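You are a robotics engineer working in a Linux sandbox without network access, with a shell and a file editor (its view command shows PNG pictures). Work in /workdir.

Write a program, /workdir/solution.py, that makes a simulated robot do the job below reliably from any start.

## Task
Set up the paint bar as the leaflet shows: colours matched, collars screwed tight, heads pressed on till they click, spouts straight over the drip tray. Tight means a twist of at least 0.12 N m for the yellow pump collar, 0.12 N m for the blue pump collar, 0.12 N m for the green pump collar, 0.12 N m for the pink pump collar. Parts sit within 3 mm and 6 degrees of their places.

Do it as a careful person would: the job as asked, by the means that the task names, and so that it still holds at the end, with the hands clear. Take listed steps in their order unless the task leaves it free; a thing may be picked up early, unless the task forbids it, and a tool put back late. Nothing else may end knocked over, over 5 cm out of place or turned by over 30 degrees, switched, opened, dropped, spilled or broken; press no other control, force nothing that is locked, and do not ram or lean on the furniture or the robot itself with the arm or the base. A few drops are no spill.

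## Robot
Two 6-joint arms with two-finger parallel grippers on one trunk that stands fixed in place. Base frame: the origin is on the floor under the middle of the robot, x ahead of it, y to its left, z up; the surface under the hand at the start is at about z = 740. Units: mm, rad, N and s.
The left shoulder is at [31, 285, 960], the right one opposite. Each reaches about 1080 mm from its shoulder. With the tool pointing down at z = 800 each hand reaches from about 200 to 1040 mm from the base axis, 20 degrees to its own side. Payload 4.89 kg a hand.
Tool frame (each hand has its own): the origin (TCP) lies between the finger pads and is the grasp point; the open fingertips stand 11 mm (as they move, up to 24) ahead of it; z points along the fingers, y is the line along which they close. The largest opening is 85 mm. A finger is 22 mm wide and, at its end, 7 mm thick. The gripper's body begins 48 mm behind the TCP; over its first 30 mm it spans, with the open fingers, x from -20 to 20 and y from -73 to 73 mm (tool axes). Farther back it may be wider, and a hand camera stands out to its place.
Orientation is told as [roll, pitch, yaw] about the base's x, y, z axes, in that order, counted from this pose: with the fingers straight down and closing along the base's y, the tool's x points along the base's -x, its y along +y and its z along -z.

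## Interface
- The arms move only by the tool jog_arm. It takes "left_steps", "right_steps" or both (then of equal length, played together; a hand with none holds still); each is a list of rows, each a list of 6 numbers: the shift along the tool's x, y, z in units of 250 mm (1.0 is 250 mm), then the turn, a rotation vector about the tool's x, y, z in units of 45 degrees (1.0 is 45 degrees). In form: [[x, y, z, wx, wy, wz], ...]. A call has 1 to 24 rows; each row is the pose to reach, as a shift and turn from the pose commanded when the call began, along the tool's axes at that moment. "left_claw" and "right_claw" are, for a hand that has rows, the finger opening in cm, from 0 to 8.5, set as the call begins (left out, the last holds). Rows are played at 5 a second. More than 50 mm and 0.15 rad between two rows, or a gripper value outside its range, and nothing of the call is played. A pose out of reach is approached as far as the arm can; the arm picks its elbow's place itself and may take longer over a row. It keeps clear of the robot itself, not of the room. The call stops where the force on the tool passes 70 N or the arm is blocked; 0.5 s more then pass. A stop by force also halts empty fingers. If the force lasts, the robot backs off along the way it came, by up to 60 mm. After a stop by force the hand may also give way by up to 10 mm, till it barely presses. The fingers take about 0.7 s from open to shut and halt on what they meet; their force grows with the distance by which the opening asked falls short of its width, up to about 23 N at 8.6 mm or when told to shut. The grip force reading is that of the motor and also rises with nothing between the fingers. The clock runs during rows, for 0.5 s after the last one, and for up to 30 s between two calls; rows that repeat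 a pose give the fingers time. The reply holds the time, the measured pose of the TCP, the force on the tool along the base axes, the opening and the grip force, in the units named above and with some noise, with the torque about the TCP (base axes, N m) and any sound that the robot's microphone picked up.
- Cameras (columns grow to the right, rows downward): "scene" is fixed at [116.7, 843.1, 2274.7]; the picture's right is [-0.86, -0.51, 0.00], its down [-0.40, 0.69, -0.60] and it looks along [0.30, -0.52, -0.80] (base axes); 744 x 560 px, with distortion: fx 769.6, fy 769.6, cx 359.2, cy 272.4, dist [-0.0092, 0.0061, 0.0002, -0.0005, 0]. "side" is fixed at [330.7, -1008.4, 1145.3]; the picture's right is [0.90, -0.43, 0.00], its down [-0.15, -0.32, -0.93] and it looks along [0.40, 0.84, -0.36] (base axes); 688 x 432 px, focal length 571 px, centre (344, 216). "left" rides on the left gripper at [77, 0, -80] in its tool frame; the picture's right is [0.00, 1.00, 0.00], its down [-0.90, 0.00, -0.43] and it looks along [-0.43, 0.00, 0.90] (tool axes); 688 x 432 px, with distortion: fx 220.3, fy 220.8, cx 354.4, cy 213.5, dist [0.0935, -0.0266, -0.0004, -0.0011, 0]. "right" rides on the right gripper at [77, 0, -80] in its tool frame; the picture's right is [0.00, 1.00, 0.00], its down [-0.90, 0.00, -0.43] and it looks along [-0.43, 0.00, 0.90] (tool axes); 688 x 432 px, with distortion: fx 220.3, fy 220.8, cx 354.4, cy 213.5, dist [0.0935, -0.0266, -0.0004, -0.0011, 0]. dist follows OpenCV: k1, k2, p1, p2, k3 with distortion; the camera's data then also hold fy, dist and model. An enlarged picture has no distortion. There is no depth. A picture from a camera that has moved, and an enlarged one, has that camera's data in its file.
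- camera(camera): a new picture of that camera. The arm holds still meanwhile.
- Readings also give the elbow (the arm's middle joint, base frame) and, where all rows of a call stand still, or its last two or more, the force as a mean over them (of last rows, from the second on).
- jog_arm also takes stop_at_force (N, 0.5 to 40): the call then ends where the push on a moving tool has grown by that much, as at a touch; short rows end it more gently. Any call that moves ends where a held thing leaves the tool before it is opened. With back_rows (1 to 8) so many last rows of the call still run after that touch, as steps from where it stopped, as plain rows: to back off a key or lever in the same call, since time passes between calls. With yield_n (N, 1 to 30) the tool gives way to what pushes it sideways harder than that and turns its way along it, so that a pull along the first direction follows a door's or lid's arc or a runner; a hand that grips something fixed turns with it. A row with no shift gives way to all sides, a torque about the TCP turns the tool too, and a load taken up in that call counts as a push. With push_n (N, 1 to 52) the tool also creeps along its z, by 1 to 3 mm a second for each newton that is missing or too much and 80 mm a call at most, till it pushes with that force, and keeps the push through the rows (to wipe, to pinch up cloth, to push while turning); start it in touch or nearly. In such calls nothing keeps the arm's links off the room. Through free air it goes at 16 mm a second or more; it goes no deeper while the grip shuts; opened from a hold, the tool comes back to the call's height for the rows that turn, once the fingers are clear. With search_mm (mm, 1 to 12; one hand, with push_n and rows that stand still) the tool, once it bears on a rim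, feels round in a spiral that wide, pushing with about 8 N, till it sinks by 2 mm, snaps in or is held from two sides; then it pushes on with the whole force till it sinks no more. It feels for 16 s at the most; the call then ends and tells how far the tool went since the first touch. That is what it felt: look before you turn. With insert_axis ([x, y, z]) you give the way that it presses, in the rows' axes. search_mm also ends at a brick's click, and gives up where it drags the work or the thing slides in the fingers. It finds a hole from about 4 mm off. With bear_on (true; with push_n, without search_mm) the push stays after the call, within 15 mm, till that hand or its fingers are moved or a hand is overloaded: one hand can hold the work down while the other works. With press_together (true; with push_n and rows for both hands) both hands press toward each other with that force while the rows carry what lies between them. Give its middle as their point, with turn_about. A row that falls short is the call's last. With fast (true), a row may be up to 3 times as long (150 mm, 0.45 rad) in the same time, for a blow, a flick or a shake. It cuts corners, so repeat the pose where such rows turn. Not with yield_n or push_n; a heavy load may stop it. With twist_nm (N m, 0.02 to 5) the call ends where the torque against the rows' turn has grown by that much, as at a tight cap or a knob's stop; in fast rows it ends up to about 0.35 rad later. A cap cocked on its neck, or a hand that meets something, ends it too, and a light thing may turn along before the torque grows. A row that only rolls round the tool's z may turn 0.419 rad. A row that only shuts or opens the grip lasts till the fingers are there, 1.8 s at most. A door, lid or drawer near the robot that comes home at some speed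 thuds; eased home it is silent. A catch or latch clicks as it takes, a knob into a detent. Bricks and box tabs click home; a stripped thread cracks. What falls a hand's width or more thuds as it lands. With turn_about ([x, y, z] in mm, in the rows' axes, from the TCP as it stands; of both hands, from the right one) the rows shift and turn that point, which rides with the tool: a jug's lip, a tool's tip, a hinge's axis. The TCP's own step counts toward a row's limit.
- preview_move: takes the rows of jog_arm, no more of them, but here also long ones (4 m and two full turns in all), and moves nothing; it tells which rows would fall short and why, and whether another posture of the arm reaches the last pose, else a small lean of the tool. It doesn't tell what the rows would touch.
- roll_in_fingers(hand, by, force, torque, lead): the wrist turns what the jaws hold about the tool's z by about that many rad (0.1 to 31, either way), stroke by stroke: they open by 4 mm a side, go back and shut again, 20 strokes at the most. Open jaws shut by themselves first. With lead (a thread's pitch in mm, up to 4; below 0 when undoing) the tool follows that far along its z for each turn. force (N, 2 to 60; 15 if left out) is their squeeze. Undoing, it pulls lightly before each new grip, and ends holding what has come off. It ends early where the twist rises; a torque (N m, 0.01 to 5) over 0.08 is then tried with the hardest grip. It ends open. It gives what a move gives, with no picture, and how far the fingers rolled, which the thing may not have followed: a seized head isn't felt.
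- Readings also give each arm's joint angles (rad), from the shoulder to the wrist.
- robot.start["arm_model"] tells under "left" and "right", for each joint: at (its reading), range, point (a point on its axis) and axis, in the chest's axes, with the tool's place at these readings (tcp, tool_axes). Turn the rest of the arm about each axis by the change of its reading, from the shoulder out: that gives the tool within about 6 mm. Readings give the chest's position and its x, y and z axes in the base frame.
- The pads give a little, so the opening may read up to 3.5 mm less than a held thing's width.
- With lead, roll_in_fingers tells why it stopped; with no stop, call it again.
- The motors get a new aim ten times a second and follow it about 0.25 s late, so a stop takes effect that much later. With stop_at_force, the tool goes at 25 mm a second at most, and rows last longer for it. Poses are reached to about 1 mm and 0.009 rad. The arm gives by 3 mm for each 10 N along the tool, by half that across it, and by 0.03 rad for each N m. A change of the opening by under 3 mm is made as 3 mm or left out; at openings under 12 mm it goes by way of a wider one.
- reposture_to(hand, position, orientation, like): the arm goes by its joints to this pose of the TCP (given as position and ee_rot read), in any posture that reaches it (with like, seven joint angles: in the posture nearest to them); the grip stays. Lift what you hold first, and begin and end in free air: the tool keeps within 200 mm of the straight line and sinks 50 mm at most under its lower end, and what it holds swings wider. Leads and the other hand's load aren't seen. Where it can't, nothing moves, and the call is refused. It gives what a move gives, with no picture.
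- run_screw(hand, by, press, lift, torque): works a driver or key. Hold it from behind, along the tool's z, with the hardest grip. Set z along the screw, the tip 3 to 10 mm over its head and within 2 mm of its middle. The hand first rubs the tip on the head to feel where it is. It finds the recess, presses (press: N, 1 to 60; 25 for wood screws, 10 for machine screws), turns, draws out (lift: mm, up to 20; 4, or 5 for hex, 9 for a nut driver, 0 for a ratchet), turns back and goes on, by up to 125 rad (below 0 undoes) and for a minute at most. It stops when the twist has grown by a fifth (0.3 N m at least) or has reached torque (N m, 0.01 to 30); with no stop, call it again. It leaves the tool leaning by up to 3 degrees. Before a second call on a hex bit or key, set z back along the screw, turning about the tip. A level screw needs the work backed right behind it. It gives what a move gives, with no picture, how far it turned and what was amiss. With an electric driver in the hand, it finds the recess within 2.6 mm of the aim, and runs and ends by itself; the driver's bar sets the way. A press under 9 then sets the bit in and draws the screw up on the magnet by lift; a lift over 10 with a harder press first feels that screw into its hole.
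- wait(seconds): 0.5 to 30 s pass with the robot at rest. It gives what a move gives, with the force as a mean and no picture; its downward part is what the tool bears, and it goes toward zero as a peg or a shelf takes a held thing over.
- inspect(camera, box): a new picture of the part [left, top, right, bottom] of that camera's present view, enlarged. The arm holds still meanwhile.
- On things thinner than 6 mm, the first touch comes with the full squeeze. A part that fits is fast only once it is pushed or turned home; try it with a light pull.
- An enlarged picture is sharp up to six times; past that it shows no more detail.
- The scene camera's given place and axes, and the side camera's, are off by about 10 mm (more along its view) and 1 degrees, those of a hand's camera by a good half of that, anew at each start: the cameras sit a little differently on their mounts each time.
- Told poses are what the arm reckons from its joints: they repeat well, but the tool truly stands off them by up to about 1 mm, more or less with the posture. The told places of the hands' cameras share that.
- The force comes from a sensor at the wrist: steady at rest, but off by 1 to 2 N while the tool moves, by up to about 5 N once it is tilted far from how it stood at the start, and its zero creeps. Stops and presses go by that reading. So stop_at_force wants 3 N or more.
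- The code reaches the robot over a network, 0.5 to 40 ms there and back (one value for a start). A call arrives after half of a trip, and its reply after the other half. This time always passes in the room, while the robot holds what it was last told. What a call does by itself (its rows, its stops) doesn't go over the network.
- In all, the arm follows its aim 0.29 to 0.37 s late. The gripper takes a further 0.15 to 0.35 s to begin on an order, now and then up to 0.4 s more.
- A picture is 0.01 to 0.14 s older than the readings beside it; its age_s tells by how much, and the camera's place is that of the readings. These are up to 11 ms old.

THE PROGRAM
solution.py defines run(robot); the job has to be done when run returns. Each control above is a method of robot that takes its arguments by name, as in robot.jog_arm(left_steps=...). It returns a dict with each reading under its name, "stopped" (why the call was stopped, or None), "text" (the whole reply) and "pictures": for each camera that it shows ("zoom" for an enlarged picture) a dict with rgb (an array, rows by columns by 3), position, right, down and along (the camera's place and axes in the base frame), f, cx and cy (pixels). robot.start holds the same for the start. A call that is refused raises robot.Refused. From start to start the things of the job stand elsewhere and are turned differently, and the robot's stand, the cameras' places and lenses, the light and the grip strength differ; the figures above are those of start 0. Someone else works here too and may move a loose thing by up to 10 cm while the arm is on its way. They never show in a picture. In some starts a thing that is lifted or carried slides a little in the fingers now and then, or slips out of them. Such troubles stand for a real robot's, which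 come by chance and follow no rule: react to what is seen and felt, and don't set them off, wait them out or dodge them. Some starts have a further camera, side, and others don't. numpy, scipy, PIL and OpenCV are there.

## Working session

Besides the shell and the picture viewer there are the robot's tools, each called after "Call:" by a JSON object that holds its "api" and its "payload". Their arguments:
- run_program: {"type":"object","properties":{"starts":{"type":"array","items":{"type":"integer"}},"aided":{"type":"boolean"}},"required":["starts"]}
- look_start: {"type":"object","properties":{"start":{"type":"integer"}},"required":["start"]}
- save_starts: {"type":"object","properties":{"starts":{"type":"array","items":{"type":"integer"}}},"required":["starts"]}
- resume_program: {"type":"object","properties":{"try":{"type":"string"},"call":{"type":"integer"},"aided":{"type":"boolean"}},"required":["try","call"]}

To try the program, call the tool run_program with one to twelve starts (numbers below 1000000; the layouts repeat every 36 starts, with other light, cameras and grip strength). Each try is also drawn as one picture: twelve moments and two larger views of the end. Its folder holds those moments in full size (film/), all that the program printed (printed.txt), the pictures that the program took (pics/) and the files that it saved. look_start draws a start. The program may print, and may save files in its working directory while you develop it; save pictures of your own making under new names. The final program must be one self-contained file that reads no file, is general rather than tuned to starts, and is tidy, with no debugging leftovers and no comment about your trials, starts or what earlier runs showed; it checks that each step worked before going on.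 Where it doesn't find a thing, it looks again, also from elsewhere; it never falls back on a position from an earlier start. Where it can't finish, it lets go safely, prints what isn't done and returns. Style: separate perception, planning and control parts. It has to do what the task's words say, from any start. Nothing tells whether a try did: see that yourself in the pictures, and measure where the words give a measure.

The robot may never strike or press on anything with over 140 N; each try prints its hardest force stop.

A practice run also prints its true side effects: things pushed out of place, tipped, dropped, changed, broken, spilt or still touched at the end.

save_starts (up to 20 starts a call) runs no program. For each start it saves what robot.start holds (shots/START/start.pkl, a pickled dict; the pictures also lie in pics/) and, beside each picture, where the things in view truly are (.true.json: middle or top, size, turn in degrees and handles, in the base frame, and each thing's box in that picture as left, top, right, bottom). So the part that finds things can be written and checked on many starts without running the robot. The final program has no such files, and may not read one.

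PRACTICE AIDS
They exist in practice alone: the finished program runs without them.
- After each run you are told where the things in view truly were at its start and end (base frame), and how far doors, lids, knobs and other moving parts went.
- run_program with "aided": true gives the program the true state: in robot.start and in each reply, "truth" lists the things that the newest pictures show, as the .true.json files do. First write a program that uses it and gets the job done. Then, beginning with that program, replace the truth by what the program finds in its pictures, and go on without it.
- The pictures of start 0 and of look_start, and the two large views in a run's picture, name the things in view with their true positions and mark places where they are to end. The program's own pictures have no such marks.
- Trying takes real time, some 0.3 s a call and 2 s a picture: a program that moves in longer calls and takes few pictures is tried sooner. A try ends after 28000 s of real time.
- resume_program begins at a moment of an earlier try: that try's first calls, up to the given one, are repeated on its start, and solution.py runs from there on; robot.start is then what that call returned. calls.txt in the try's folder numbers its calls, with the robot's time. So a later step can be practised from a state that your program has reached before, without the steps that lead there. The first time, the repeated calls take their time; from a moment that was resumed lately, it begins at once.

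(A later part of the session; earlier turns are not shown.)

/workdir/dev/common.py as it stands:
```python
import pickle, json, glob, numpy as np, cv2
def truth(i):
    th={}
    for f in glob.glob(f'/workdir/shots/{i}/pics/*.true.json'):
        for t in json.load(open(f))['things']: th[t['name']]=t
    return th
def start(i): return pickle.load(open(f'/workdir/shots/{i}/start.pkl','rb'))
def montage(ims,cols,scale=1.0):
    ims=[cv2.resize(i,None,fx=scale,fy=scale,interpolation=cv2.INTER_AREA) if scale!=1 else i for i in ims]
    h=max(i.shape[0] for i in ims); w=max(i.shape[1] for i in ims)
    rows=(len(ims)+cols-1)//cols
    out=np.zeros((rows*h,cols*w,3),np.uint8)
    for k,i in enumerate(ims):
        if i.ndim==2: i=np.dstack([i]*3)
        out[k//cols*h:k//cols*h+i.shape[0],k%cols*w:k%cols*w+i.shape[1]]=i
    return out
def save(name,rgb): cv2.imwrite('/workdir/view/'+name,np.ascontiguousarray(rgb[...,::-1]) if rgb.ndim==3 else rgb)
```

Call:
{"api": "run_program", "payload": {"starts": [3,17,25], "aided": true}}

```text
start 3: the program ran to its end; ended at 278 s after 170 calls; force stops 0; side effects: none; picture: runs/009_start3/film.png
truly, at the start (base frame, mm): drip tray middle [814.0, 176.0, 750.0], turned 4.0 degrees; square yellow bottle middle [849.0, 410.0, 789.0], turned 154.0 degrees; square blue bottle middle [653.0, 353.0, 789.0], turned -71.0 degrees; square green bottle middle [773.0, 290.0, 789.0], turned -94.0 degrees; square pink bottle middle [904.0, 275.0, 789.0], turned -149.0 degrees; yellow pump collar middle [770.0, -240.0, 756.0], turned -64.0 degrees; yellow pump head middle [660.0, -556.0, 750.0], turned 49.0 degrees; blue pump collar middle [609.0, -508.0, 756.0], turned -179.0 degrees; blue pump head middle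 [705.0, -319.0, 750.0], turned -94.0 degrees; green pump collar middle [602.0, -316.0, 756.0], turned 113.0 degrees; green pump head middle [611.0, -407.0, 750.0], turned -119.0 degrees; pink pump collar middle [845.0, -58.0, 756.0], turned -26.0 degrees; pink pump head middle [529.0, -118.0, 750.0], turned 64.0 degrees; paint bar stand middle [709.0, -40.0, 758.0], turned -90.0 degrees; pump holder middle [799.0, -375.0, 780.0], turned -90.0 degrees
truly, at the end (base frame, mm): drip tray middle [673.0, -44.0, 763.0], turned -90.0 degrees; square yellow bottle middle [741.0, 77.0, 797.0], turned 90.0 degrees; square blue bottle middle [740.0, -2.0, 797.0], turned -90.0 degrees; square green bottle middle [741.0, -79.0, 797.0], turned -90.0 degrees; square pink bottle middle [741.0, -157.0, 797.0], turned 180.0 degrees; yellow pump collar middle [770.0, -240.0, 756.0], turned -64.0 degrees; yellow pump head middle [660.0, -556.0, 750.0], turned 49.0 degrees; blue pump collar middle [609.0, -508.0, 756.0], turned -179.0 degrees; blue pump head middle [705.0, -319.0, 750.0], turned -94.0 degrees; green pump collar middle [602.0, -316.0, 756.0], turned 113.0 degrees; green pump head middle [611.0, -407.0, 750.0], turned -119.0 degrees; pink pump collar middle [845.0, -58.0, 756.0], turned -26.0 degrees; pink pump head middle [529.0, -118.0, 750.0], turned 64.0 degrees
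[258s #162] the tray does not go in
[278s #170] Not done: yellow pump, blue pump, green pump, pink pump, yellow head, blue head, green head, pink head, tray
wall 412 cpu 89 views 38

start 17: the program ran to its end; ended at 291 s after 169 calls; force stops 0; side effects: none; picture: runs/009_start17/film.png
truly, at the start (base frame, mm): drip tray middle [796.0, 142.0, 750.0], turned -100.0 degrees; square yellow bottle middle [628.0, 390.0, 789.0], turned 137.0 degrees; square blue bottle middle [449.0, 249.0, 789.0], turned 89.0 degrees; square green bottle middle [589.0, 480.0, 789.0], turned -68.0 degrees; square pink bottle middle [526.0, 114.0, 789.0], turned -87.0 degrees; yellow pump collar middle [464.0, -191.0, 756.0], turned 160.0 degrees; yellow pump head middle [644.0, -489.0, 750.0], turned -175.0 degrees; blue pump collar middle [543.0, -48.0, 756.0], turned 180.0 degrees; blue pump head middle [447.0, -449.0, 750.0], turned 12.0 degrees; green pump collar middle [600.0, -333.0, 756.0], turned -173.0 degrees; green pump head middle [837.0, -395.0, 750.0], turned 30.0 degrees; pink pump collar middle [610.0, -238.0, 756.0], turned 153.0 degrees; pink pump head middle [486.0, -250.0, 750.0], turned -108.0 degrees; pump holder middle [732.0, -311.0, 780.0], turned -89.0 degrees; paint bar stand middle [659.0, 10.0, 758.0], turned -90.0 degrees
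truly, at the end (base frame, mm): drip tray middle [624.0, 9.0, 759.0], turned 90.0 degrees; square yellow bottle middle [691.0, 127.0, 797.0], turned 90.0 degrees; square blue bottle middle [691.0, 49.0, 797.0], turned 90.0 degrees; square green bottle middle [691.0, -29.0, 797.0], turned -90.0 degrees; square pink bottle middle [691.0, -108.0, 797.0], turned -90.0 degrees; yellow pump collar middle [464.0, -191.0, 756.0], turned 160.0 degrees; yellow pump head middle [644.0, -489.0, 750.0], turned -175.0 degrees; blue pump collar middle [543.0, -48.0, 756.0], turned 180.0 degrees; blue pump head middle [447.0, -449.0, 750.0], turned 12.0 degrees; green pump collar middle [600.0, -333.0, 756.0], turned -173.0 degrees; green pump head middle [837.0, -395.0, 750.0], turned 30.0 degrees; pink pump collar middle [610.0, -238.0, 756.0], turned 153.0 degrees; pink pump head middle [486.0, -250.0, 750.0], turned -108.0 degrees; pump holder middle [732.0, -311.0, 780.0], turned -89.0 degrees
[249s #151] the tray does not sit right
[291s #169] Not done: yellow pump, blue pump, green pump, pink pump, yellow head, blue head, green head, pink head, tray
wall 410 cpu 85 views 41

start 25: the program ran to its end; ended at 289 s after 179 calls; force stops 0; side effects: none; picture: runs/009_start25/film.png
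truly, at the start (base frame, mm): drip tray middle [790.0, 327.0, 750.0], turned 1.0 degrees; square yellow bottle middle [951.0, 455.0, 789.0], turned -75.0 degrees; square blue bottle middle [784.0, 433.0, 789.0], turned 136.0 degrees; square green bottle middle [779.0, 599.0, 789.0], turned 124.0 degrees; square pink bottle middle [928.0, 125.0, 789.0], turned -35.0 degrees; yellow pump collar middle [745.0, -462.0, 756.0], turned -102.0 degrees; yellow pump head middle [576.0, -38.0, 750.0], turned 40.0 degrees; blue pump collar middle [997.0, -265.0, 756.0], turned -137.0 degrees; blue pump head middle [691.0, -390.0, 750.0], turned -150.0 degrees; green pump collar middle [677.0, -237.0, 756.0], turned -1.0 degrees; green pump head middle [673.0, 86.0, 750.0], turned 175.0 degrees; pink pump collar middle [680.0, -25.0, 756.0], turned 122.0 degrees; pink pump head middle [797.0, -337.0, 750.0], turned -36.0 degrees; paint bar stand middle [809.0, 110.0, 758.0], turned -90.0 degrees
truly, at the end (base frame, mm): drip tray middle [772.0, 110.0, 759.0], turned 90.0 degrees; square yellow bottle middle [841.0, 227.0, 797.0], turned -90.0 degrees; square blue bottle middle [841.0, 149.0, 797.0], turned 90.0 degrees; square green bottle middle [841.0, 71.0, 797.0], turned 90.0 degrees; square pink bottle middle [841.0, -8.0, 797.0], turned 0.0 degrees; yellow pump collar middle [745.0, -462.0, 756.0], turned -102.0 degrees; yellow pump head middle [576.0, -38.0, 750.0], turned 40.0 degrees; blue pump collar middle [997.0, -265.0, 756.0], turned -137.0 degrees; blue pump head middle [691.0, -390.0, 750.0], turned -150.0 degrees; green pump collar middle [677.0, -237.0, 756.0], turned -1.0 degrees; green pump head middle [673.0, 86.0, 750.0], turned 175.0 degrees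; pink pump collar middle [680.0, -25.0, 756.0], turned 122.0 degrees; pink pump head middle [797.0, -337.0, 750.0], turned -36.0 degrees
[102s #58] the blue bottle met something on its way down
[107s #62] the left hand fell short
[289s #179] Not done: yellow pump, blue pump, green pump, pink pump, yellow head, blue head, green head, pink head
wall 396 cpu 66 views 41
```

```bash
cd /workdir && cut -c1-210 runs/009_start3/trace.txt | sed -n 1,110p
```

```text
   0.0 #  0 survey
   0.0 #  0  view 0 zoom 1.0
   0.0 #  0  view 1 zoom 1.0
   2.8 #  1   > l 10  [469.4, 490.4, 1089.9] [  0.1 -10.    0. ] F [0.1, 0.1, -0.6] Tz 0.0 gap 85.1 
   2.8 #  2  view 2 zoom 1.0
   4.9 #  3   > r 7  [469.7, -489.9, 1090.4] [  0.1 -10.    0.2] F [-0.3, 0.7, -0.7] Tz -0.02 gap 85.1 
   4.9 #  4  view 3 zoom 1.0
   7.1 #  5   > r 6 {'right_claw': 8.5} [655.6, -429.9, 989.6] [  0.  -16.    0.2] F [-0.9, -0.1, -0.8] Tz 0.0 gap 85.1 
   7.1 #  6  view 4 zoom 1.0
  11.2 #  7   > r 17 {'right_claw': 8.5} [846.0, -469.9, 1000.2] [  0.1   7.9 120.1] F [-0.5, 0.1, -1.0] Tz 0.01 gap 85.1 
  11.2 #  8  view 5 zoom 1.0
  14.8 #  9   > r 10 {'right_claw': 8.5} [725.9, -96.4, 1020.2] [ 0.  -0.1 90.2] F [0.1, -0.5, -0.5] Tz 0.01 gap 85.1 
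  14.8 # 10  view 6 zoom 1.0
  19.3 # 11   > r 14 {'right_claw': 8.5} [606.2, -75.6, 1040.2] [ 0.2 -0.1 -0.1] F [-0.6, -0.2, 0.6] Tz -0.01 gap 85.1 
  19.3 # 12  view 7 zoom 1.0
  22.5 # 13   > r 12 {'right_claw': 8.5} [786.4, -266.7, 1010.0] [ -0.1   0.  -69.9] F [-0.5, 0.6, -0.1] Tz 0.02 gap 85.1 
  22.5 # 14  view 8 zoom 1.0
  22.5 # 14  park
  26.5 # 15    > r 15 {'right_claw': 8.5} [469.6, -490.2, 1089.9] [ -0.2 -10.1   0.3] F [0.0, 0.5, -0.9] Tz 0.0 gap 85.1 
  28.4 # 16   > l 6 {'left_claw': 8.5} [649.1, 429.7, 989.9] [ -0.1 -15.8   0. ] F [-0.6, 0.9, -0.8] Tz -0.04 gap 85.1 
  28.4 # 17  view 9 zoom 1.0
  32.5 # 18   > l 17 {'left_claw': 8.5} [839.2, 469.9, 1000.0] [   0.1    7.8 -120. ] F [0.2, 0.6, 0.2] Tz -0.02 gap 85.1 
  32.5 # 19  view 10 zoom 1.0
  35.7 # 20   > l 12 {'left_claw': 8.5} [718.6, 19.6, 1019.9] [  0.    0.3 -90.3] F [-0.2, 0.6, -0.6] Tz 0.02 gap 85.1 
  35.7 # 21  view 11 zoom 1.0
  39.2 # 22   > l 14 {'left_claw': 8.5} [599.4, -0.4, 1040.2] [-0.1 -0.1 -0.1] F [0.4, 0.4, -0.4] Tz 0.0 gap 85.1 
  39.2 # 23  view 12 zoom 1.0
  42.3 # 24   > l 12 {'left_claw': 8.5} [779.2, 189.7, 1010.0] [ 0.1  0.4 69.9] F [-0.1, -0.3, 0.7] Tz -0.02 gap 85.1 
  42.3 # 25  view 13 zoom 1.0
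  42.3 # 25  locate leaflet True q=0.54 [1035.7  -86.8  739.8]/[0.1 0.1 2.6] est-true [ 1.9 -0.  -1.2] true [1034.0, -87.0, 873.0] yaw -87.0 tilt 0
  42.3 # 25  locate holder True q=0.57 [ 798.7 -375.3  739.8]/[-0.   0.1 -0.1] est-true [-0.2 -0.3 -0.2] true [799.0, -375.0, 780.0] yaw -90.0 tilt 0
  42.3 # 25  locate yellow bottle True q=0.70 [848.5 409.8 740.4]/[ 0.   0.  63.3] est-true [-0.5 -0.2  0.9] true [849.0, 410.0, 789.0] yaw 154.0 tilt 0
  42.3 # 25  locate blue bottle True q=0.75 [653.1 352.9 740.2]/[-0. -0. 19.] est-true [ 0.1 -0.1  0.7] true [653.0, 353.0, 789.0] yaw -71.0 tilt 0
  42.3 # 25  locate green bottle True q=0.71 [773.  289.3 740.3]/[-0.1 -0.  85.7] est-true [-0.  -0.6  0.8] true [773.0, 290.0, 789.0] yaw -94.0 tilt 0
  42.3 # 25  locate pink bottle True q=0.83 [904.2 275.  740.3]/[-0.   0.  30.5] est-true [ 0.2 -0.   0.8] true [904.0, 275.0, 789.0] yaw -149.0 tilt 0
  42.3 # 25  locate yellow pump True q=0.90 [ 747.7 -250.9  757.6]/[ 113.3   26.  -112.7] est-true [ 0.2 -0.   1.7] true [770.0, -240.0, 756.0] yaw -64.0 tilt 90
  42.3 # 25  locate blue pump True q=0.86 [ 608.3 -482.6  756.8]/[-68.7  68.3  70. ] est-true [-0.6  0.4  0.3] true [609.0, -508.0, 756.0] yaw -179.0 tilt 88
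  42.3 # 25  locate green pump True q=0.90 [ 624.9 -306.3  756.7]/[-17.5  87.6  17.9] est-true [-0.2  0.1  0.2] true [602.0, -316.0, 756.0] yaw 113.0 tilt 88
  42.3 # 25  locate pink pump True q=0.86 [833.8 -80.4 757. ]/[ 87.9  54.7 -88.2] est-true [-0.2  0.   0.9] true [845.0, -58.0, 756.0] yaw -26.0 tilt 90
  42.3 # 25  locate yellow head True q=0.78 [ 641.9 -541.5  740.1]/[  0.   -0.  -40.6] est-true [-0.3 -0.8  0.3] true [660.0, -556.0, 750.0] yaw 49.0 tilt 0
  42.3 # 25  locate blue head True q=0.85 [ 727.8 -320.2  740.4]/[  0.    0.  175.9] est-true [-0.6  0.5  0.6] true [705.0, -319.0, 750.0] yaw -94.0 tilt 0
  42.3 # 25  locate green head True q=0.77 [ 631.6 -419.   740. ]/[ -0.    0.  150.4] est-true [ 0.2 -0.4  0.1] true [611.0, -407.0, 750.0] yaw -119.0 tilt 0
  42.3 # 25  locate pink head True q=0.85 [ 507.3 -107.4  740.4]/[ -0.   -0.  -25.8] est-true [-0.5  0.3  0.6] true [529.0, -118.0, 750.0] yaw 64.0 tilt 0
  42.3 # 25  locate tray True q=0.72 [815.7 176.1 740.6]/[ -0.1   0.2 -86.5] est-true [1.8 0.1 0.6] true [814.0, 176.0, 750.0] yaw 4.0 tilt 0
  42.3 # 25 seat blue bottle <left w46/66 c0.0 place-lean 0 exit [ 0.  0. 49.] goal [740.9  -1.3 747.8]>
  42.3 # 25  pick blue bottle <left w46/66 c0.0 place-lean 0 exit [ 0.  0. 49.] goal [740.9  -1.3 747.8]>
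  55.6 # 26    > l 10 {'left_claw': 6.6} [652.9, 353.5, 874.1] [ 0.1 -0.3 19. ] F [0.3, -0.3, -0.1] Tz 0.02 gap 66.5 
  55.6 # 27   view 14 zoom 1.0
  55.6 # 27   confirm blue bottle True q=0.94 [652.5 352.7 740.1]/[ 0.1  0.  19.5] est-true [-0.5 -0.4  0.6] true [653.0, 353.0, 789.0] yaw -71.0 tilt 0
  56.6 # 28    > l 1  [652.3, 352.8, 859.0] [ 0.2  0.2 19.6] F [-0.1, -0.4, 0.3] Tz -0.01 gap 66.5 
  59.3 # 29    > l 10 {'stop_at_force': 6} [652.3, 352.6, 813.6] [ 0.2  0.3 19.6] F [-0.3, -0.2, 0.4] Tz -0.01 gap 66.5 
  61.2 # 30    > l 1 {'left_claw': 0.0} [652.3, 352.5, 813.5] [ 0.2  0.2 19.6] F [-0.3, 0.1, 0.8] Tz -0.02 gap 46.0 
  62.0 # 31    > l 1  [652.3, 352.5, 817.3] [ 0.2  0.3 19.6] F [-0.2, -0.1, -1.8] Tz 0.01 gap 46.0 
  63.5 # 32    > l 4  [652.1, 352.6, 862.7] [ 0.2  0.3 19.6] F [0.5, 0.0, -2.1] Tz -0.02 gap 46.0 
  67.4 # 33   > l 16  [740.3, -1.5, 879.5] [-0.3  0.   0.2] F [0.0, 0.3, -1.3] Tz 0.02 gap 46.0 
  67.4 # 33  insert blue bottle 24
  67.4 # 33   line_up blue bottle 32.00
  67.4 # 34    view 15 zoom 2.0
  67.4 # 34    in_hand blue bottle q=0.72 [-1.1 -0.5  0.2]/[-0.  -0.2  0.1] d [-1.4 -0.5  0.2] est-true [ 0.5 -0.1 -0.2] true [741.0, -2.0, 855.0] yaw -90.0 tilt 0
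  67.4 # 34    confirm stand True q=0.95 [708.8 -40.4 739.7]/[0.1 0.  0. ] est-true [-0.2 -0.4 -0.3] true [709.0, -40.0, 758.0] yaw -90.0 tilt 0
  68.4 # 35     > l 1  [740.2, -0.8, 879.9] [ 0.2  0.2 -0.3] F [-0.1, 0.1, -1.5] Tz -0.01 gap 46.0 
  70.0 # 36     > l 5 {'stop_at_force': 6} [739.8, -0.6, 857.4] [ 0.2  0.2 -0.3] F [-0.2, 0.6, -1.8] Tz 0.01 gap 46.0 
  70.9 # 37     > l 1  [739.8, -0.9, 853.8] [0.2 0.2 0.2] F [0.3, 0.0, -1.8] Tz -0.01 gap 46.0 
  71.8 # 38     > l 1  [739.7, -0.9, 853.8] [0.2 0.2 0.2] F [0.0, 0.2, -1.7] Tz -0.01 gap 46.0 
  72.6 # 39     > l 1  [739.3, -2.3, 854.0] [0.2 0.2 0.2] F [0.6, 0.4, -1.5] Tz 0.0 gap 46.0 
  73.5 # 40     > l 1  [739.9, -0.6, 853.4] [0.2 0.2 0.2] F [0.3, 0.7, -1.6] Tz 0.02 gap 46.0 
  73.5 # 40   line_up blue bottle 31.00
  73.5 # 41    view 16 zoom 2.0
  73.5 # 41    in_hand blue bottle q=0.68 [-0.1  0.4 -0.2]/[-0.   0.   0.2] d [-0.1  0.5 -0.2] est-true [ 0.2  0.4 -0.1] true [741.0, -1.0, 829.0] yaw -90.0 tilt 0
  73.5 # 41    confirm stand True q=0.94 [708.7 -40.1 739.6]/[ 0.1 -0.1  0. ] est-true [-0.3 -0.1 -0.4] true [709.0, -40.0, 758.0] yaw -90.0 tilt 0
  74.5 # 42     > l 1  [739.0, -1.2, 852.8] [0.2 0.2 0.2] F [0.0, 0.6, -1.4] Tz 0.0 gap 46.0 
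  75.4 # 43     > l 1  [739.0, -1.2, 852.8] [0.2 0.2 0.2] F [0.2, 0.5, -1.3] Tz 0.0 gap 46.0 
  76.2 # 44     > l 1  [740.3, -1.6, 852.7] [0.2 0.2 0.2] F [-0.5, 0.2, -1.9] Tz -0.01 gap 46.0 
  77.1 # 45     > l 1  [739.0, -1.3, 852.7] [0.2 0.2 0.2] F [-0.2, 0.1, -2.1] Tz 0.01 gap 46.0 
  80.3 # 46    > l 12 {'stop_at_force': 4.5} [739.8, -1.4, 821.5] [0.  0.5 0.3] F [1.1, 0.1, -1.3] Tz 0.01 gap 46.0 stopped in row 12 (left hand): the force on the tool changed by as much as was asked; the comm
  80.3 # 46  let_go
  81.6 # 47    > l 1 {'left_claw': 5.8} [739.8, -1.4, 821.6] [0.  0.5 0.3] F [0.1, -0.3, 0.5] Tz -0.02 gap 58.5 
  82.8 # 48    > l 3  [739.7, -1.5, 882.1] [0.  0.5 0.3] F [0.0, 0.5, -0.5] Tz -0.01 gap 58.5 
  82.8 # 49  view 17 zoom 1.0
  82.8 # 49  confirm stand True q=0.91 [708.5 -40.3 739.4]/[ 0.1 -0.1 -0. ] est-true [-0.5 -0.3 -0.6] true [709.0, -40.0, 758.0] yaw -90.0 tilt 0
  82.8 # 49  confirm blue bottle True q=0.85 [739.7  -1.7 746.6]/[ 0.1  0.6 -0.2] est-true [ 0.2  0.2 -0.9] true [740.0, -2.0, 797.0] yaw -90.0 tilt 0
  82.8 # 49  misplacement blue bottle [1.3 0.8]
  82.8 # 49 seat yellow bottle <left w46/66 c0.4 place-lean 0 exit [ 0.  0. 49.] goal [740.5  76.7 747.6]>
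  82.8 # 49  pick yellow bottle <left w46/66 c0.4 place-lean 0 exit [ 0.  0. 49.] goal [740.5  76.7 747.6]>
  86.5 # 50    > l 14 {'left_claw': 6.6} [847.7, 409.9, 873.8] [-0.1  0.3 63.3] F [0.2, 0.1, 0.5] Tz 0.0 gap 66.5 
  86.5 # 51   view 18 zoom 1.0
  86.5 # 51   confirm yellow bottle True q=0.88 [848.1 408.7 740.5]/[ 0.   0.  63.7] est-true [-0.9 -1.3  1. ] true [849.0, 410.0, 789.0] yaw 154.0 tilt 0
  86.5 # 51   confirm green bottle False q=0.33 [773.  289.3 740.3]/[-0.1 -0.  85.7] est-true [-0.  -0.6  0.8] true [773.0, 290.0, 789.0] yaw -94.0 tilt 0
  86.5 # 51   locate green bottle False q=0.41 [773.  289.3 740.3]/[-0.1 -0.  85.7] est-true [-0.  -0.6  0.8] true [773.0, 290.0, 789.0] yaw -94.0 tilt 0
  87.6 # 52    > l 1  [847.2, 408.6, 859.2] [-0.1  0.2 63.8] F [0.0, 0.3, 0.4] Tz 0.01 gap 66.5 
  90.1 # 53    > l 9 {'stop_at_force': 6} [847.4, 408.6, 813.7] [-0.1  0.2 63.8] F [0.1, 0.1, 0.3] Tz 0.0 gap 66.5 
  92.2 # 54    > l 1 {'left_claw': 0.0} [847.5, 408.6, 813.9] [-0.1  0.2 63.8] F [0.0, 0.1, 0.6] Tz -0.03 gap 46.0 
  93.0 # 55    > l 1  [847.4, 408.6, 817.2] [-0.1  0.2 63.8] F [0.6, 0.2, -1.9] Tz -0.03 gap 46.0 
  94.5 # 56    > l 4  [847.1, 408.5, 862.5] [-0.1  0.3 63.8] F [0.2, 0.0, -2.0] Tz -0.01 gap 46.0 
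  98.4 # 57   > l 16  [739.3, 76.5, 880.0] [-0.3 -0.3  0.1] F [0.1, 0.0, -1.4] Tz 0.01 gap 46.0 
  98.4 # 57  insert yellow bottle 24
  98.4 # 57   line_up yellow bottle 32.00
  98.4 # 58    view 19 zoom 2.0
  98.4 # 58    in_hand yellow bottle q=0.83 [-1.5 -0.5 -0. ]/[-0.2 -0.1  0. ] d [-1.6 -0.3 -0. ] est-true [-0.1 -0.1 -0.5] true [741.0, 76.0, 856.0] yaw 90.0 tilt 1
  98.4 # 58    confirm stand True q=0.86 [708.9 -40.3 739.4]/[ 0.1 -0.1  0. ] est-true [-0.1 -0.3 -0.6] true [709.0, -40.0, 758.0] yaw -90.0 tilt 0
  99.4 # 59     > l 1  [739.2, 77.3, 879.3] [ 0.2 -0.1  0.1] F [-0.2, 0.1, -1.5] Tz 0.02 gap 46.0 
 101.0 # 60     > l 5 {'stop_at_force': 6} [739.1, 77.3, 855.7] [0.2 0.  0.1] F [0.1, 0.2, -1.4] Tz 0.0 gap 46.0 
 101.9 # 61     > l 1  [739.5, 77.5, 854.1] [-0.5  0.2  0.1] F [0.1, -0.3, -1.0] Tz 0.0 gap 46.0 
 101.9 # 61   line_up yellow bottle 31.00
 101.9 # 62    view 20 zoom 2.0
 101.9 # 62    in_hand yellow bottle q=0.84 [ 0.3  0.2 -0.6]/[-0.  -0.   0.2] d [ 0.3  0.2 -0.6] est-true [-0.3  0.   0.2] true [741.0, 77.0, 830.0] yaw 90.0 tilt 0
 101.9 # 62    confirm stand True q=0.86 [709.  -40.  739.7]/[-0.1 -0.1 -0.1] est-true [ 0.   0.1 -0.3] true [709.0, -40.0, 758.0] yaw -90.0 tilt 0
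 102.9 # 63     > l 1  [740.3, 77.8, 851.5] [-0.3 -0.3  0.1] F [0.1, -0.1, -1.5] Tz 0.0 gap 46.0 
 103.8 # 64     > l 1  [739.4, 77.3, 851.8] [-0.3 -0.2  0.1] F [-0.1, 0.1, -1.3] Tz -0.01 gap 46.0 
 104.6 # 65     > l 1  [739.4, 77.3, 852.1] [-0.3 -0.2  0.1] F [-0.1, 0.1, -1.7] Tz -0.01 gap 46.0 
```

View /workdir/runs/009_start3/film.png

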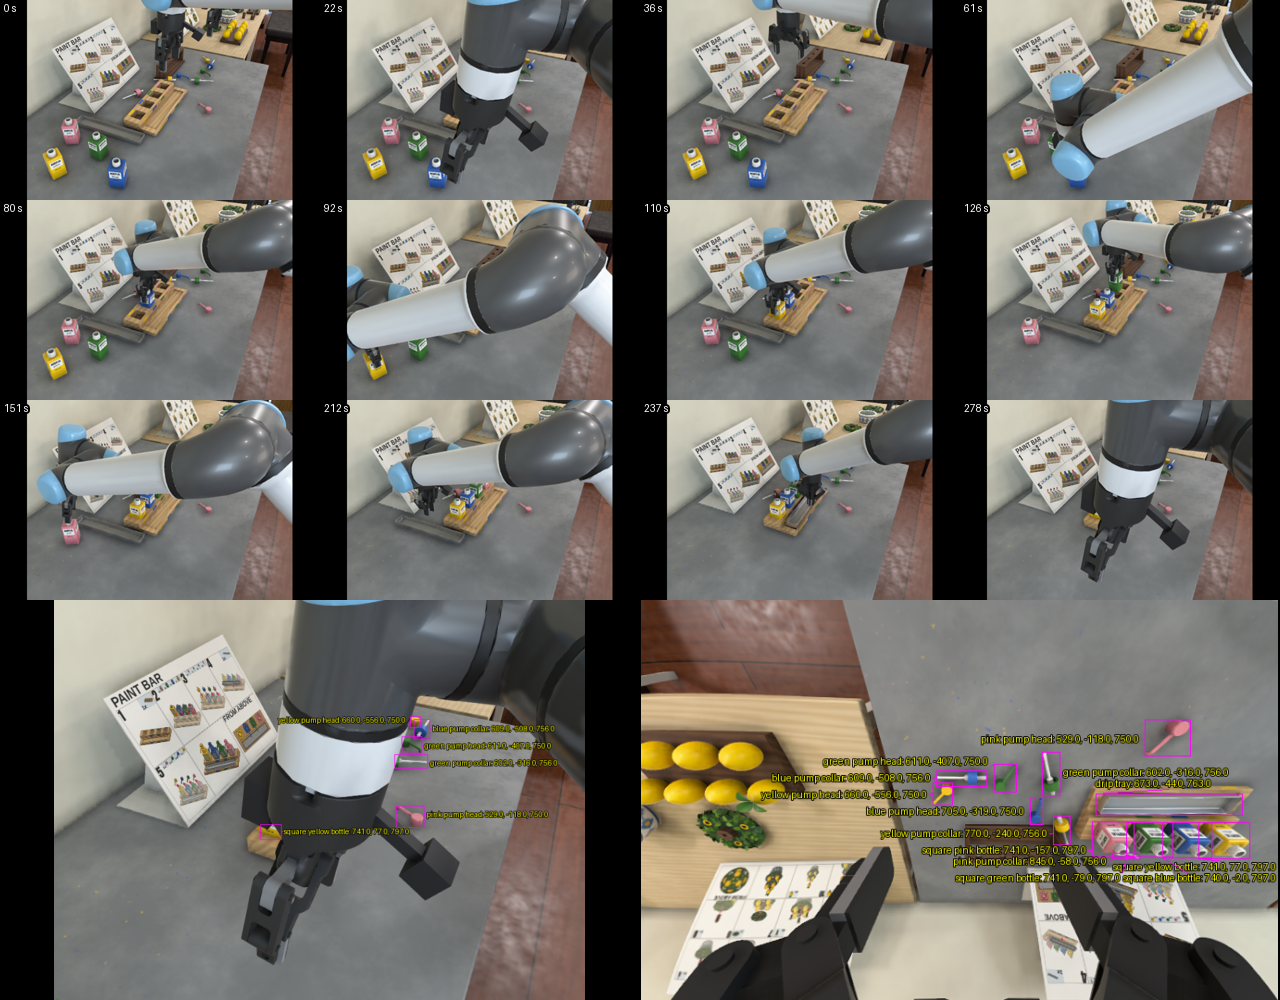

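```bash
cd /workdir && cut -c1-200 runs/009_start3/trace.txt | grep -n "" | sed -n '/seat tray/,$p' | head -90; grep -n "seat pink bottle" -A3 runs/009_start3/trace.txt | cut -c1-200; sed -n 36,46p runs/009_start3/calls.txt | cut -c1-300
```

```text
206: 178.7 #125 seat tray <left w1/25 c2.9 place-lean 0 exit [ 0.  0. 49.] goal [672.9 -40.3 746.8]>
207: 178.7 #125  pick tray <left w1/25 c2.9 place-lean 0 exit [ 0.  0. 49.] goal [672.9 -40.3 746.8]>
208: 211.8 #126    > l 12 {'left_claw': 2.5} [816.5, 153.6, 836.7] [0.  0.  3.6] F [0.5, -0.3, 0.1] Tz -0.02 gap 24.7 
209: 211.8 #127   view 31 zoom 1.0
210: 211.8 #127   confirm tray True q=0.95 [812.1 175.5 741.3]/[ -0.    0.2 -86.6] est-true [-1.9 -0.5  1.3] true [814.0, 176.0, 750.0] yaw 4.0 tilt 0
211: 212.8 #128    > l 1  [812.6, 153.0, 822.3] [ 0.  -0.1  3.6] F [0.3, -0.3, 0.7] Tz 0.02 gap 24.7 
212: 215.4 #129    > l 10 {'stop_at_force': 6} [812.5, 153.1, 777.1] [0.  0.  3.6] F [0.6, -0.4, 0.0] Tz 0.0 gap 24.7 
213: 216.9 #130    > l 1 {'left_claw': 0.0} [812.5, 153.0, 777.2] [0.  0.  3.6] F [0.1, -0.3, -0.1] Tz -0.01 gap 2.7 
214: 217.8 #131    > l 1  [812.5, 153.2, 780.9] [0.  0.  3.6] F [1.0, -0.2, -1.2] Tz 0.01 gap 2.7 
215: 219.2 #132    > l 4  [812.4, 152.9, 825.5] [0.  0.  3.6] F [0.6, -0.4, -0.9] Tz -0.01 gap 2.7 
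216: 223.9 #133   > l 20  [648.8, -40.9, 920.4] [  0.4   0.  -89.7] F [0.5, 0.0, -1.0] Tz 0.0 gap 2.7 
217: 225.2 #134   > l 3  [649.8, -40.7, 819.7] [  0.5   0.3 -89.7] F [0.7, 0.1, -0.6] Tz 0.01 gap 2.7 
218: 225.2 #134  insert tray 5
219: 225.2 #134   line_up tray 12.00
220: 225.2 #135    view 32 zoom 1.1
221: 225.2 #135    in_hand tray q=0.82 [-0.1  1.4  3.4]/[ 2.4  0.1 -0. ] d [ 0.  -0.1  4.3] est-true [ 0.9  2.6 -2.4] true [672.0, -43.0, 793.0] yaw -90.0 tilt 0
222: 225.2 #135    confirm stand True q=0.83 [709.3 -40.  739.3]/[ 0.2 -0.3  0. ] est-true [ 0.2 -0.  -0.7] true [709.0, -40.0, 758.0] yaw -90.0 tilt 0
223: 226.2 #136     > l 1  [648.3, -40.0, 819.5] [  2.4   0.1 -90.2] F [0.7, -0.1, -1.0] Tz -0.01 gap 2.7 
224: 227.7 #137     > l 4 {'stop_at_force': 6} [648.6, -39.7, 800.1] [  2.4   0.1 -90.2] F [0.4, 0.1, -0.4] Tz 0.02 gap 2.7 
225: 228.5 #138     > l 1  [649.2, -40.8, 797.3] [  3.1  -0.2 -90.2] F [0.5, 0.3, -0.9] Tz -0.01 gap 2.7 
226: 229.4 #139     > l 1  [648.6, -39.7, 796.8] [  3.   -0.2 -90.2] F [0.3, 0.3, -0.8] Tz -0.01 gap 2.7 
227: 229.4 #139   line_up tray 11.00
228: 229.4 #140    view 33 zoom 1.1
229: 229.4 #140    in_hand tray q=0.88 [ 0.3 -2.4 -0.5]/[-3.5 -0.3  0.1] d [ 0.  -0.1 -1.9] est-true [ 0.1  2.2 -0.4] true [672.0, -42.0, 771.0] yaw -90.0 tilt 2
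230: 229.4 #140    confirm stand True q=0.80 [709.2 -40.1 739.3]/[ 0.2 -0.2 -0.1] est-true [ 0.1 -0.2 -0.7] true [709.0, -40.0, 758.0] yaw -90.0 tilt 0
231: 230.4 #141     > l 1  [651.2, -40.2, 795.9] [ -1.1   0.5 -89.9] F [0.6, 0.0, -1.6] Tz 0.0 gap 2.7 
232: 231.2 #142     > l 1  [651.5, -40.1, 795.8] [ -1.1   0.5 -89.9] F [0.3, -0.1, -1.4] Tz 0.01 gap 2.7 
233: 232.1 #143     > l 1  [651.7, -41.0, 796.6] [ -1.1   0.5 -89.9] F [0.4, -0.1, -1.2] Tz 0.01 gap 2.7 
234: 233.0 #144     > l 1  [651.5, -40.0, 796.1] [ -1.1   0.5 -89.9] F [0.7, 0.0, -0.9] Tz -0.01 gap 2.7 
235: 234.4 #145    > l 5 {'stop_at_force': 4.5} [651.6, -40.3, 789.5] [ -1.    0.2 -89.9] F [0.4, -0.6, 0.7] Tz 0.02 gap 2.7 stopped in row 5 (left hand): the force on the tool changed by as much as was a
236: 235.7 #146    > l 3 {'stop_at_force': 9} [651.7, -40.4, 789.5] [ -1.    0.3 -89.9] F [0.5, -0.3, 1.1] Tz 0.02 gap 2.7 stopped in row 3 (left hand): the force on the tool changed by as much as was ask
237: 236.6 #147    > l 1  [651.6, -40.4, 796.1] [ -1.1   0.5 -89.9] F [0.4, -0.5, -1.3] Tz -0.01 gap 2.7 
238: 236.6 #147   line_up tray 11.00
239: 236.6 #148    view 34 zoom 1.1
240: 236.6 #148    in_hand tray q=0.90 [ 1.1 -0.8  0.9]/[-1.1 -1.7 -0.1] d [-0.  -0.1  0.4] est-true [-0.   3.2 -1.1] true [673.0, -43.0, 769.0] yaw -90.0 tilt 2
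241: 236.6 #148    confirm stand True q=0.71 [708.9 -39.6 739.4]/[ 0.1 -0.2 -0.1] est-true [-0.2  0.3 -0.6] true [709.0, -40.0, 758.0] yaw -90.0 tilt 0
242: 237.6 #149     > l 1  [651.7, -40.4, 797.4] [ -1.8   2.  -89.9] F [1.0, 0.0, -1.1] Tz 0.0 gap 2.7 
243: 238.4 #150     > l 1  [652.1, -41.5, 797.0] [ -1.9   2.  -89.9] F [0.8, -0.4, -1.2] Tz 0.02 gap 2.7 
244: 239.3 #151     > l 1  [652.2, -41.5, 797.1] [ -1.8   2.  -89.9] F [0.8, 0.0, -0.9] Tz 0.02 gap 2.7 
245: 240.2 #152     > l 1  [650.8, -40.6, 796.3] [ -1.9   2.  -89.9] F [1.1, -0.1, -0.8] Tz -0.01 gap 2.7 
246: 241.4 #153    > l 5 {'stop_at_force': 4.5} [651.1, -41.0, 793.3] [ -1.7   1.8 -89.9] F [0.4, 0.3, 1.1] Tz -0.01 gap 3.0 stopped in row 4 (left hand): the force on the tool changed by as much as was a
247: 250.3 #154    > l 3 {'push_n': 9, 'search_mm': 3} [653.5, -40.5, 789.0] [ -2.2   1.9 -90.2] F [-0.1, -0.4, 1.2] Tz 0.07 gap 3.0 the left tool went since the first touch: [2.3, 0.2, -4.0] | stopped in
248: 251.6 #155    > l 3 {'stop_at_force': 9} [653.4, -40.5, 789.0] [ -2.1   1.9 -90.2] F [0.1, -0.2, 1.1] Tz 0.06 gap 3.0 stopped in row 3 (left hand): the force on the tool changed by as much as was ask
249: 252.4 #156    > l 1  [653.3, -40.3, 798.0] [ -2.2   1.9 -90.3] F [0.5, -0.2, -1.1] Tz 0.0 gap 2.7 
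250: 252.4 #156   line_up tray 11.00
251: 252.4 #157    view 35 zoom 1.1
252: 252.4 #157    in_hand tray q=0.92 [ 1.   0.3 -1.1]/[ 0.3 -1.5  0. ] d [ 0.1  0.1 -0.9] est-true [ 0.3  3.2 -0.7] true [674.0, -42.0, 771.0] yaw -90.0 tilt 3
253: 252.4 #157    confirm stand True q=0.65 [709.1 -39.8 739.4]/[ 0.1 -0.1 -0.1] est-true [ 0.1  0.1 -0.6] true [709.0, -40.0, 758.0] yaw -90.0 tilt 0
254: 253.4 #158     > l 1  [652.1, -42.3, 795.3] [ -1.8   3.6 -90.3] F [1.0, 0.4, -0.9] Tz 0.03 gap 2.7 
255: 254.3 #159     > l 1  [651.7, -42.3, 795.9] [ -1.8   3.7 -90.3] F [0.6, 0.3, -1.0] Tz 0.01 gap 2.7 
256: 255.8 #160    > l 5 {'stop_at_force': 4.5} [652.3, -42.4, 789.1] [ -1.7   3.4 -90.3] F [0.6, -0.2, 1.0] Tz 0.02 gap 3.0 stopped in row 5 (left hand): the force on the tool changed by as much as was a
257: 257.0 #161    > l 3 {'stop_at_force': 9} [652.4, -42.5, 789.1] [ -1.6   3.4 -90.4] F [0.2, 0.0, 1.1] Tz 0.02 gap 3.0 stopped in row 3 (left hand): the force on the tool changed by as much as was aske
258: 257.9 #162    > l 1  [652.1, -42.5, 796.5] [ -1.8   3.4 -90.3] F [0.6, 0.2, -1.5] Tz 0.01 gap 2.7 
259: 257.9 #162 PRINT the tray does not go in
260: 257.9 #162 recover tray
261: 259.3 #163   > l 8 {'stop_at_force': 3.5} [652.0, -42.4, 789.5] [ -1.7   3.4 -90.4] F [0.4, 0.1, 0.4] Tz 0.02 gap 2.7 stopped in row 5 (left hand): the force on the tool changed by as much as was ask
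262: 259.3 #163  let_go
263: 260.6 #164    > l 1 {'left_claw': 1.3} [652.0, -42.4, 789.7] [ -1.7   3.4 -90.3] F [0.6, 0.0, 0.4] Tz 0.02 gap 12.9 
264: 261.9 #165    > l 3  [653.9, -45.8, 849.0] [ -1.7   3.4 -90.4] F [0.5, 0.1, 0.0] Tz 0.01 gap 12.9 
265: 261.9 #165 look_for tray
266: 265.5 #166   > l 15 {'left_claw': 8.5} [640.6, -41.2, 979.5] [  0.4 -15.    0.1] F [0.6, 0.7, -1.0] Tz -0.04 gap 85.1 
267: 265.5 #167  view 36 zoom 1.0
268: 268.9 #168   > l 13 {'left_claw': 8.5} [667.9, -8.2, 979.1] [ -0.1 -14.7 -79.9] F [0.1, -0.7, -0.1] Tz 0.0 gap 85.1 
269: 268.9 #169  view 37 zoom 1.0
270: 268.9 #169  locate tray True q=0.55 [1100.8  683.6  740. ]/[-0.  -0.   0.6] est-true [427.8 727.6 -13. ] true [673.0, -44.0, 763.0] yaw -90.0 tilt 1
271: 268.9 #169 park
272: 277.8 #170   > l 16 {'left_claw': 8.5} [468.9, 488.5, 1092.2] [  0.1 -10.    0.1] F [0.9, -0.5, -0.1] Tz 0.01 gap 85.1 
273: 277.8 #170 PRINT Not done: yellow pump, blue pump, green pump, pink pump, yellow head, blue head, green head, pink head, tray
168: 147.2 #101 seat pink bottle <left w46/66 c1.5 place-lean 12 exit [ 0.  0. 49.] goal [ 740.6 -157.4  747.5]>
169- 147.2 #101  pick pink bottle <left w46/66 c1.5 place-lean 12 exit [ 0.  0. 49.] goal [ 740.6 -157.4  747.5]>
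170- 150.6 #102    > l 13 {'left_claw': 6.6} [891.5, 268.5, 872.5] [ -0.1 -11.8  30.7] F [0.0, 0.3, 0.0] Tz -0.01 gap 66.5 
171- 150.6 #103   view 27 zoom 1.0
36 70.0 s jog_arm
37 70.9 s jog_arm
38 71.8 s jog_arm
39 72.6 s jog_arm
40 73.5 s jog_arm
41 73.5 s inspect
42 74.5 s jog_arm
43 75.4 s jog_arm
44 76.2 s jog_arm
45 77.1 s jog_arm
46 80.3 s jog_arm
```

```bash
cd /workdir && cat dev/lib.py dev/pl1.py; sed -n '/seat blue bottle/,/seat.*bottle/p' runs/009_start25/trace.txt | cut -c1-220 | head -50
```

```text
import os; os.environ["OMP_NUM_THREADS"]="1"; os.environ["OPENBLAS_NUM_THREADS"]="1"
import sys,time; sys.path.insert(0,'/workdir/dev')
from common import *
for _f in sorted(glob.glob('/workdir/src/[0-9]*.py')): exec(compile(open(_f).read(),_f,'exec'))
np.set_printoptions(precision=2,suppress=True,linewidth=170)
PAL=np.array([(0,0,0),(110,110,110),(255,255,255),(200,150,90),(90,40,20),(255,230,0),(30,80,255),(0,180,0),(255,110,180)],np.uint8)
def true_body(t):
    n=t['name']; c=np.array(t['centre'],float); yaw=t['yaw']; col=next((k for k in COLOURS if k in n),None)
    if 'holder' in n: return Body('holder',None,shift(c[0],c[1],TABLE)@turn('z',yaw+90))
    if 'stand' in n: return Body('stand',None,shift(c[0],c[1],TABLE)@turn('z',yaw+90))
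    if 'tray' in n: return Body('tray',None,shift(c[0],c[1],c[2]-10)@turn('z',yaw+90))
    if 'bottle' in n: return Body('bottle',col,shift(*c)@turn('z',yaw)@turn('x',t['tilt'])@shift(z=-49.3))
    if 'collar' in n: return Body('pump',col,shift(*c)@turn('z',yaw)@turn('x',t['tilt'])@shift(z=25))
    if 'head' in n: return Body('head',col,shift(*c)@turn('z',yaw-90)@shift(-23.5,0,-10.2))
    if 'leaf' in n or 'card' in n: return Body('leaflet',None,shift(c[0],c[1],TABLE)@turn('z',yaw+90))
def true_bodies(things):
    return {b.name:b for b in map(true_body,things) if b}
def load_views(path):
    L=pickle.load(open(path,'rb')); cams={}; V=[]; th={}
    for l in L:
        if l['hand'] not in cams: cams[l['hand']]=Camera(l['pic'])
        v=View(cams[l['hand']],l['pic'],l['tool'],l.get('gap',85)); v.hand=l['hand']; V.append(v)
        th.update({t['name']:t for t in l.get('truth') or []})
    return V,cams,th
def overlay(view,bodies,scenery=None,scale=1):
    im=cv2.resize(view.rgb,None,fx=scale,fy=scale,interpolation=cv2.INTER_CUBIC)
    for b in bodies:
        line=trace(view,b,[o for o in (scenery or bodies) if o.name!=b.name],True)
        if not len(line.points): continue
        off=find_edges(view,line,2.5)
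        for p,o,d in zip(line.pixels,off,line.depths):
            c=(0,0,255) if np.isnan(o) else (0,255,0) if abs(o)<max(1,.9*view.f/d) else (255,0,0)
            x,y=((p+.5)*scale-.5).round().astype(int); im[y:y+1+(scale>1),x:x+1+(scale>1)]=c
    return im
def true_scene(i):
    th=truth(i); B=true_bodies(th.values()); S=B['stand'].pose
    if 'holder' not in B: B['holder']=Body('holder',None,shift(949,-306,TABLE)) if i==4 else None
    if B['holder'] is None: del B['holder']
    if 'leaflet' not in B: B['leaflet']=Body('leaflet',None,S@shift(315,-25,0))
    B['room']=Body('room',None,S)
    if i==14: B['green pump'].pose=B['green pump'].pose@shift(z=-50)@turn('x',180)
    return B
def level_pump(b):
    z=b.pose[:3,2]; y=unit(np.cross(UP,z)) if abs(z[2])<.999 else b.pose[:3,1]
    P=b.pose.copy(); P[:3,:3]=np.c_[np.cross(y,z),y,z]; b.pose=P
exec(open('/workdir/dev/lib.py').read())
def target(b,B):
    S=B['stand']; 
    if b.kind=='bottle': return Target(S.pose@shift(POCKET_X,POCKET_YS[3-COLOURS.index(b.colour)],8)@SYMMETRIES['bottle'],60,(S,),True)
    if b.kind=='pump': return Target(frame(B[b.colour+' bottle'].pose[:3,3])@shift(z=THREAD_START)@SYMMETRIES['pump'],100,(S,B[b.colour+' bottle']),True)
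    if b.kind=='head': return Target((frame(B[b.colour+' pump'].pose[:3,3])@shift(z=HEAD_SEAT)@turn('z',180))[None],40,(B[b.colour+' pump'],),True)
    return Target(S.pose@shift(RECESS_X,0,8)@SYMMETRIES['tray'],40,(S,),True)
def desc(p,b):
    pk=b.pose@p.grasp.tool; pl=p.goal@p.grasp.tool
    return f"{p.arm.name[0]} w{p.grasp.width:.0f}/{p.grasp.opening:.0f} {angle_between(pk[:3,2],-UP):.0f}>{angle_between(pl[:3,2],-UP):.0f} c{p.cost:.0f}"
for i in map(int,sys.argv[1:]) if sys.argv[1:] else range(36):
    B=true_scene(i); s=start(i); arms=[Arm(h,s) for h in('left','right')]; t0=time.time(); out=[]; active=None
    if len(B)<17: out.append(f'({len(B)} bodies)')
    for b in B.values():
        if b.kind=='pump': level_pump(b)
    for kind in('bottle','pump','tray','head'):
        todo=[b for b in B.values() if b.kind==kind]
        for _ in range(8):
            if not todo: break
            sc=list(B.values())
            plans=[(plan_transfer(b,target(b,B),arms,sc,active),b) for b in todo]; plans=[(p,b) for p,b in plans if p]
            relay=False
            if not plans:
                plans=[(plan_relay(b,target(b,B),arms,sc,active),b) for b in todo]; plans=[(p,b) for p,b in plans if p]; relay=True
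            if not plans: out.append('FAIL '+','.join(b.name for b in todo)); 
            if not plans:
                for b in todo: b.pose=target(b,B).poses[0]
                break
            p,b=min(plans,key=lambda e:e[0].cost); active=p.arm
            w=in_the_way(b,target(b,B),sc)
            if w: out.append(f'WAY {b.name}:{[x.name for x in w]}')
            if relay or p.cost>11: out.append(('relay ' if relay else '')+b.name+' '+desc(p,b))
            pk=b.pose@p.grasp.tool
            try: plan_route(p.arm,p.exit[-1]@pk,shift(z=40 if relay else target(b,B).rise)@p.goal@p.grasp.tool,p.grasp.width,[o for o in sc if o is not b],(b.shape,inv(p.grasp.tool)))
            except Trouble: out.append('NOROUTE '+b.name)
            b.pose=p.goal
            if kind=='pump' and relay: level_pump(b)
            if not relay:
                todo.remove(b)
                if kind=='pump':
                    st=plan_stroke(b,arms,sc,active)
                    if not st: out.append('NOSTROKE '+b.name)
                    else:
                        active=st.arm
                        if st.span<300: out.append(f'stroke {b.colour} {st.span} lean {angle_between(st.grip[:3,2],-UP):.0f}')
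                    b.pose=shift(z=-7)@b.pose
    print(i,f'{time.time()-t0:.0f}s','; '.join(out),flush=True)
  83.3 # 47 seat blue bottle <left w46/66 c0.6 place-lean 0 exit [ 0.  0. 49.] goal [841.4 149.4 748.6]>
  83.3 # 47  pick blue bottle <left w46/66 c0.6 place-lean 0 exit [ 0.  0. 49.] goal [841.4 149.4 748.6]>
  86.9 # 48    > l 13 {'left_claw': 6.6} [782.8, 433.0, 874.6] [-0.2  0.  46.2] F [-0.2, 0.5, -0.7] Tz 0.01 gap 66.3 
  86.9 # 49   view 18 zoom 1.0
  86.9 # 49   confirm blue bottle True q=0.94 [784.4 433.5 740.3]/[ 0.   0.1 45.5] est-true [0.4 0.5 0.8] true [784.0, 433.0, 789.0] yaw 136.0 tilt 0
  88.0 # 50    > l 1  [782.9, 433.9, 859.7] [-0.2  0.  45.6] F [0.4, 0.9, 0.2] Tz 0.02 gap 66.3 
  90.7 # 51    > l 10 {'stop_at_force': 6} [783.1, 433.7, 814.9] [-0.2  0.  45.6] F [-0.4, 0.0, 0.0] Tz 0.01 gap 66.3 
  92.9 # 52    > l 1 {'left_claw': 0.0} [783.0, 433.8, 814.8] [-0.2  0.  45.6] F [-0.5, 0.0, -0.1] Tz 0.01 gap 45.9 
  93.9 # 53    > l 1  [783.0, 433.8, 818.1] [-0.1  0.  45.6] F [-0.6, -0.1, -2.8] Tz -0.01 gap 45.9 
  95.2 # 54    > l 3  [782.7, 433.6, 863.3] [-0.1  0.  45.6] F [-0.3, 0.6, -2.8] Tz -0.02 gap 45.9 
  98.7 # 55   > l 14  [840.2, 149.4, 880.8] [-0.1 -0.3  0.1] F [-0.1, 0.7, -2.2] Tz 0.02 gap 45.9 
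  98.7 # 55  insert blue bottle 24
  98.7 # 55   line_up blue bottle 32.00
  98.7 # 56    view 19 zoom 1.8
  98.7 # 56    in_hand blue bottle q=0.34 [-8.2 -1.7  7.2]/[-2.1  6.7  0.7] d [0.5 1.  6.6] est-true [ 3.7 -1.5 21.4] true [842.0, 150.0, 828.0] yaw 90.0 tilt 0
  98.7 # 56    confirm stand True q=0.96 [809.6 110.6 740. ]/[-0.  -0.3 -0. ] est-true [0.5 0.6 0. ] true [809.0, 110.0, 758.0] yaw -90.0 tilt 0
 100.2 # 57     > l 2  [832.3, 151.6, 880.8] [-2.  -7.   0.8] F [0.1, 0.3, -2.0] Tz 0.01 gap 45.9 
 101.5 # 58     > l 4 {'stop_at_force': 6} [832.3, 151.6, 875.4] [-1.9 -7.   0.8] F [-0.1, 0.6, -2.3] Tz 0.01 gap 45.9 stopped in row 4 (left hand): the force on the tool changed by as much as was asked; the commanded po
 101.5 # 58 PRINT the blue bottle met something on its way down
 101.5 # 58 recover blue bottle
 102.8 # 59   > l 3  [831.7, 151.5, 933.1] [-2.  -7.   0.8] F [0.0, -0.2, -3.2] Tz -0.01 gap 45.9 
 102.8 # 59  lay_down [559.6 120.  740. ]/[  0.   0. -30.]
 105.7 # 60    > l 11  [552.9, 126.1, 860.7] [ -2.1  -6.6 -29.1] F [0.5, 0.3, -1.9] Tz 0.0 gap 45.9 
 105.7 # 61   view 20 zoom 2.2
 105.7 # 61   in_hand blue bottle q=0.43 [15.8  0.3 -8.2]/[ -0.2 -14.9  -1.5] d [ -4.9   0.8 -10.7] est-true [-6.7  4.3 31.7] true [559.0, 121.0, 808.0] yaw 61.0 tilt 7
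 107.3 # 62    > l 3  [565.7, 117.6, 832.8] [ -1.8   7.5 -31.2] F [-1.8, 2.1, 23.6] Tz 0.11 gap 45.9 
 107.3 # 62  PRINT the left hand fell short
 108.4 # 63   > l 9 {'stop_at_force': 3.5} [564.9, 118.5, 830.2] [ -2.1   7.8 -31.2] F [0.1, 0.4, -2.7] Tz 0.0 gap 45.9 stopped in row 3 (left hand): the force on the tool changed by as much as was asked; the commanded p
 108.4 # 63  let_go
 109.7 # 64    > l 1 {'left_claw': 5.8} [564.4, 118.1, 831.2] [ -2.5   8.1 -31.3] F [0.2, 0.5, -0.9] Tz 0.01 gap 58.8 
 111.0 # 65    > l 3  [572.7, 115.9, 890.9] [ -2.5   8.1 -31.3] F [-0.3, 0.6, -0.8] Tz -0.01 gap 58.8 
 111.0 # 65 look_for blue bottle
 113.2 # 66   > l 7 {'left_claw': 8.5} [526.9, 121.0, 980.6] [ -0.1 -14.7   0.2] F [-0.2, 0.3, -0.9] Tz -0.03 gap 85.3 
 113.2 # 67  view 21 zoom 1.0
 113.2 # 67  confirm blue bottle False q=0.28 [560.2 120.5 760.4]/[  0.1  -0.3 -30.1] est-true [-0.2  1.5 20.9] true [560.0, 119.0, 789.0] yaw 60.0 tilt 0
 113.2 # 67  locate blue bottle True q=0.64 [560.4 118.8 741.9]/[-0.4 -0.3 60.5] est-true [-0.1 -0.1  2.4] true [560.0, 119.0, 789.0] yaw 60.0 tilt 0
 116.8 # 68   > l 13 {'left_claw': 8.5} [555.0, 153.5, 980.9] [ -0.5 -15.2 -79.9] F [-0.4, -0.6, 0.0] Tz 0.03 gap 85.3 
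 116.8 # 69  view 22 zoom 1.0
 116.8 # 69  locate blue bottle True q=0.52 [560.8 119.7 743.2]/[-1.1  0.6 59.8] est-true [0.8 1.7 3.7] true [560.0, 119.0, 789.0] yaw 60.0 tilt 0
 116.8 # 69 seat blue bottle <left w46/66 c0.6 place-lean 0 exit [ 0.  0. 49.] goal [841.6 149.6 748.2]>
```

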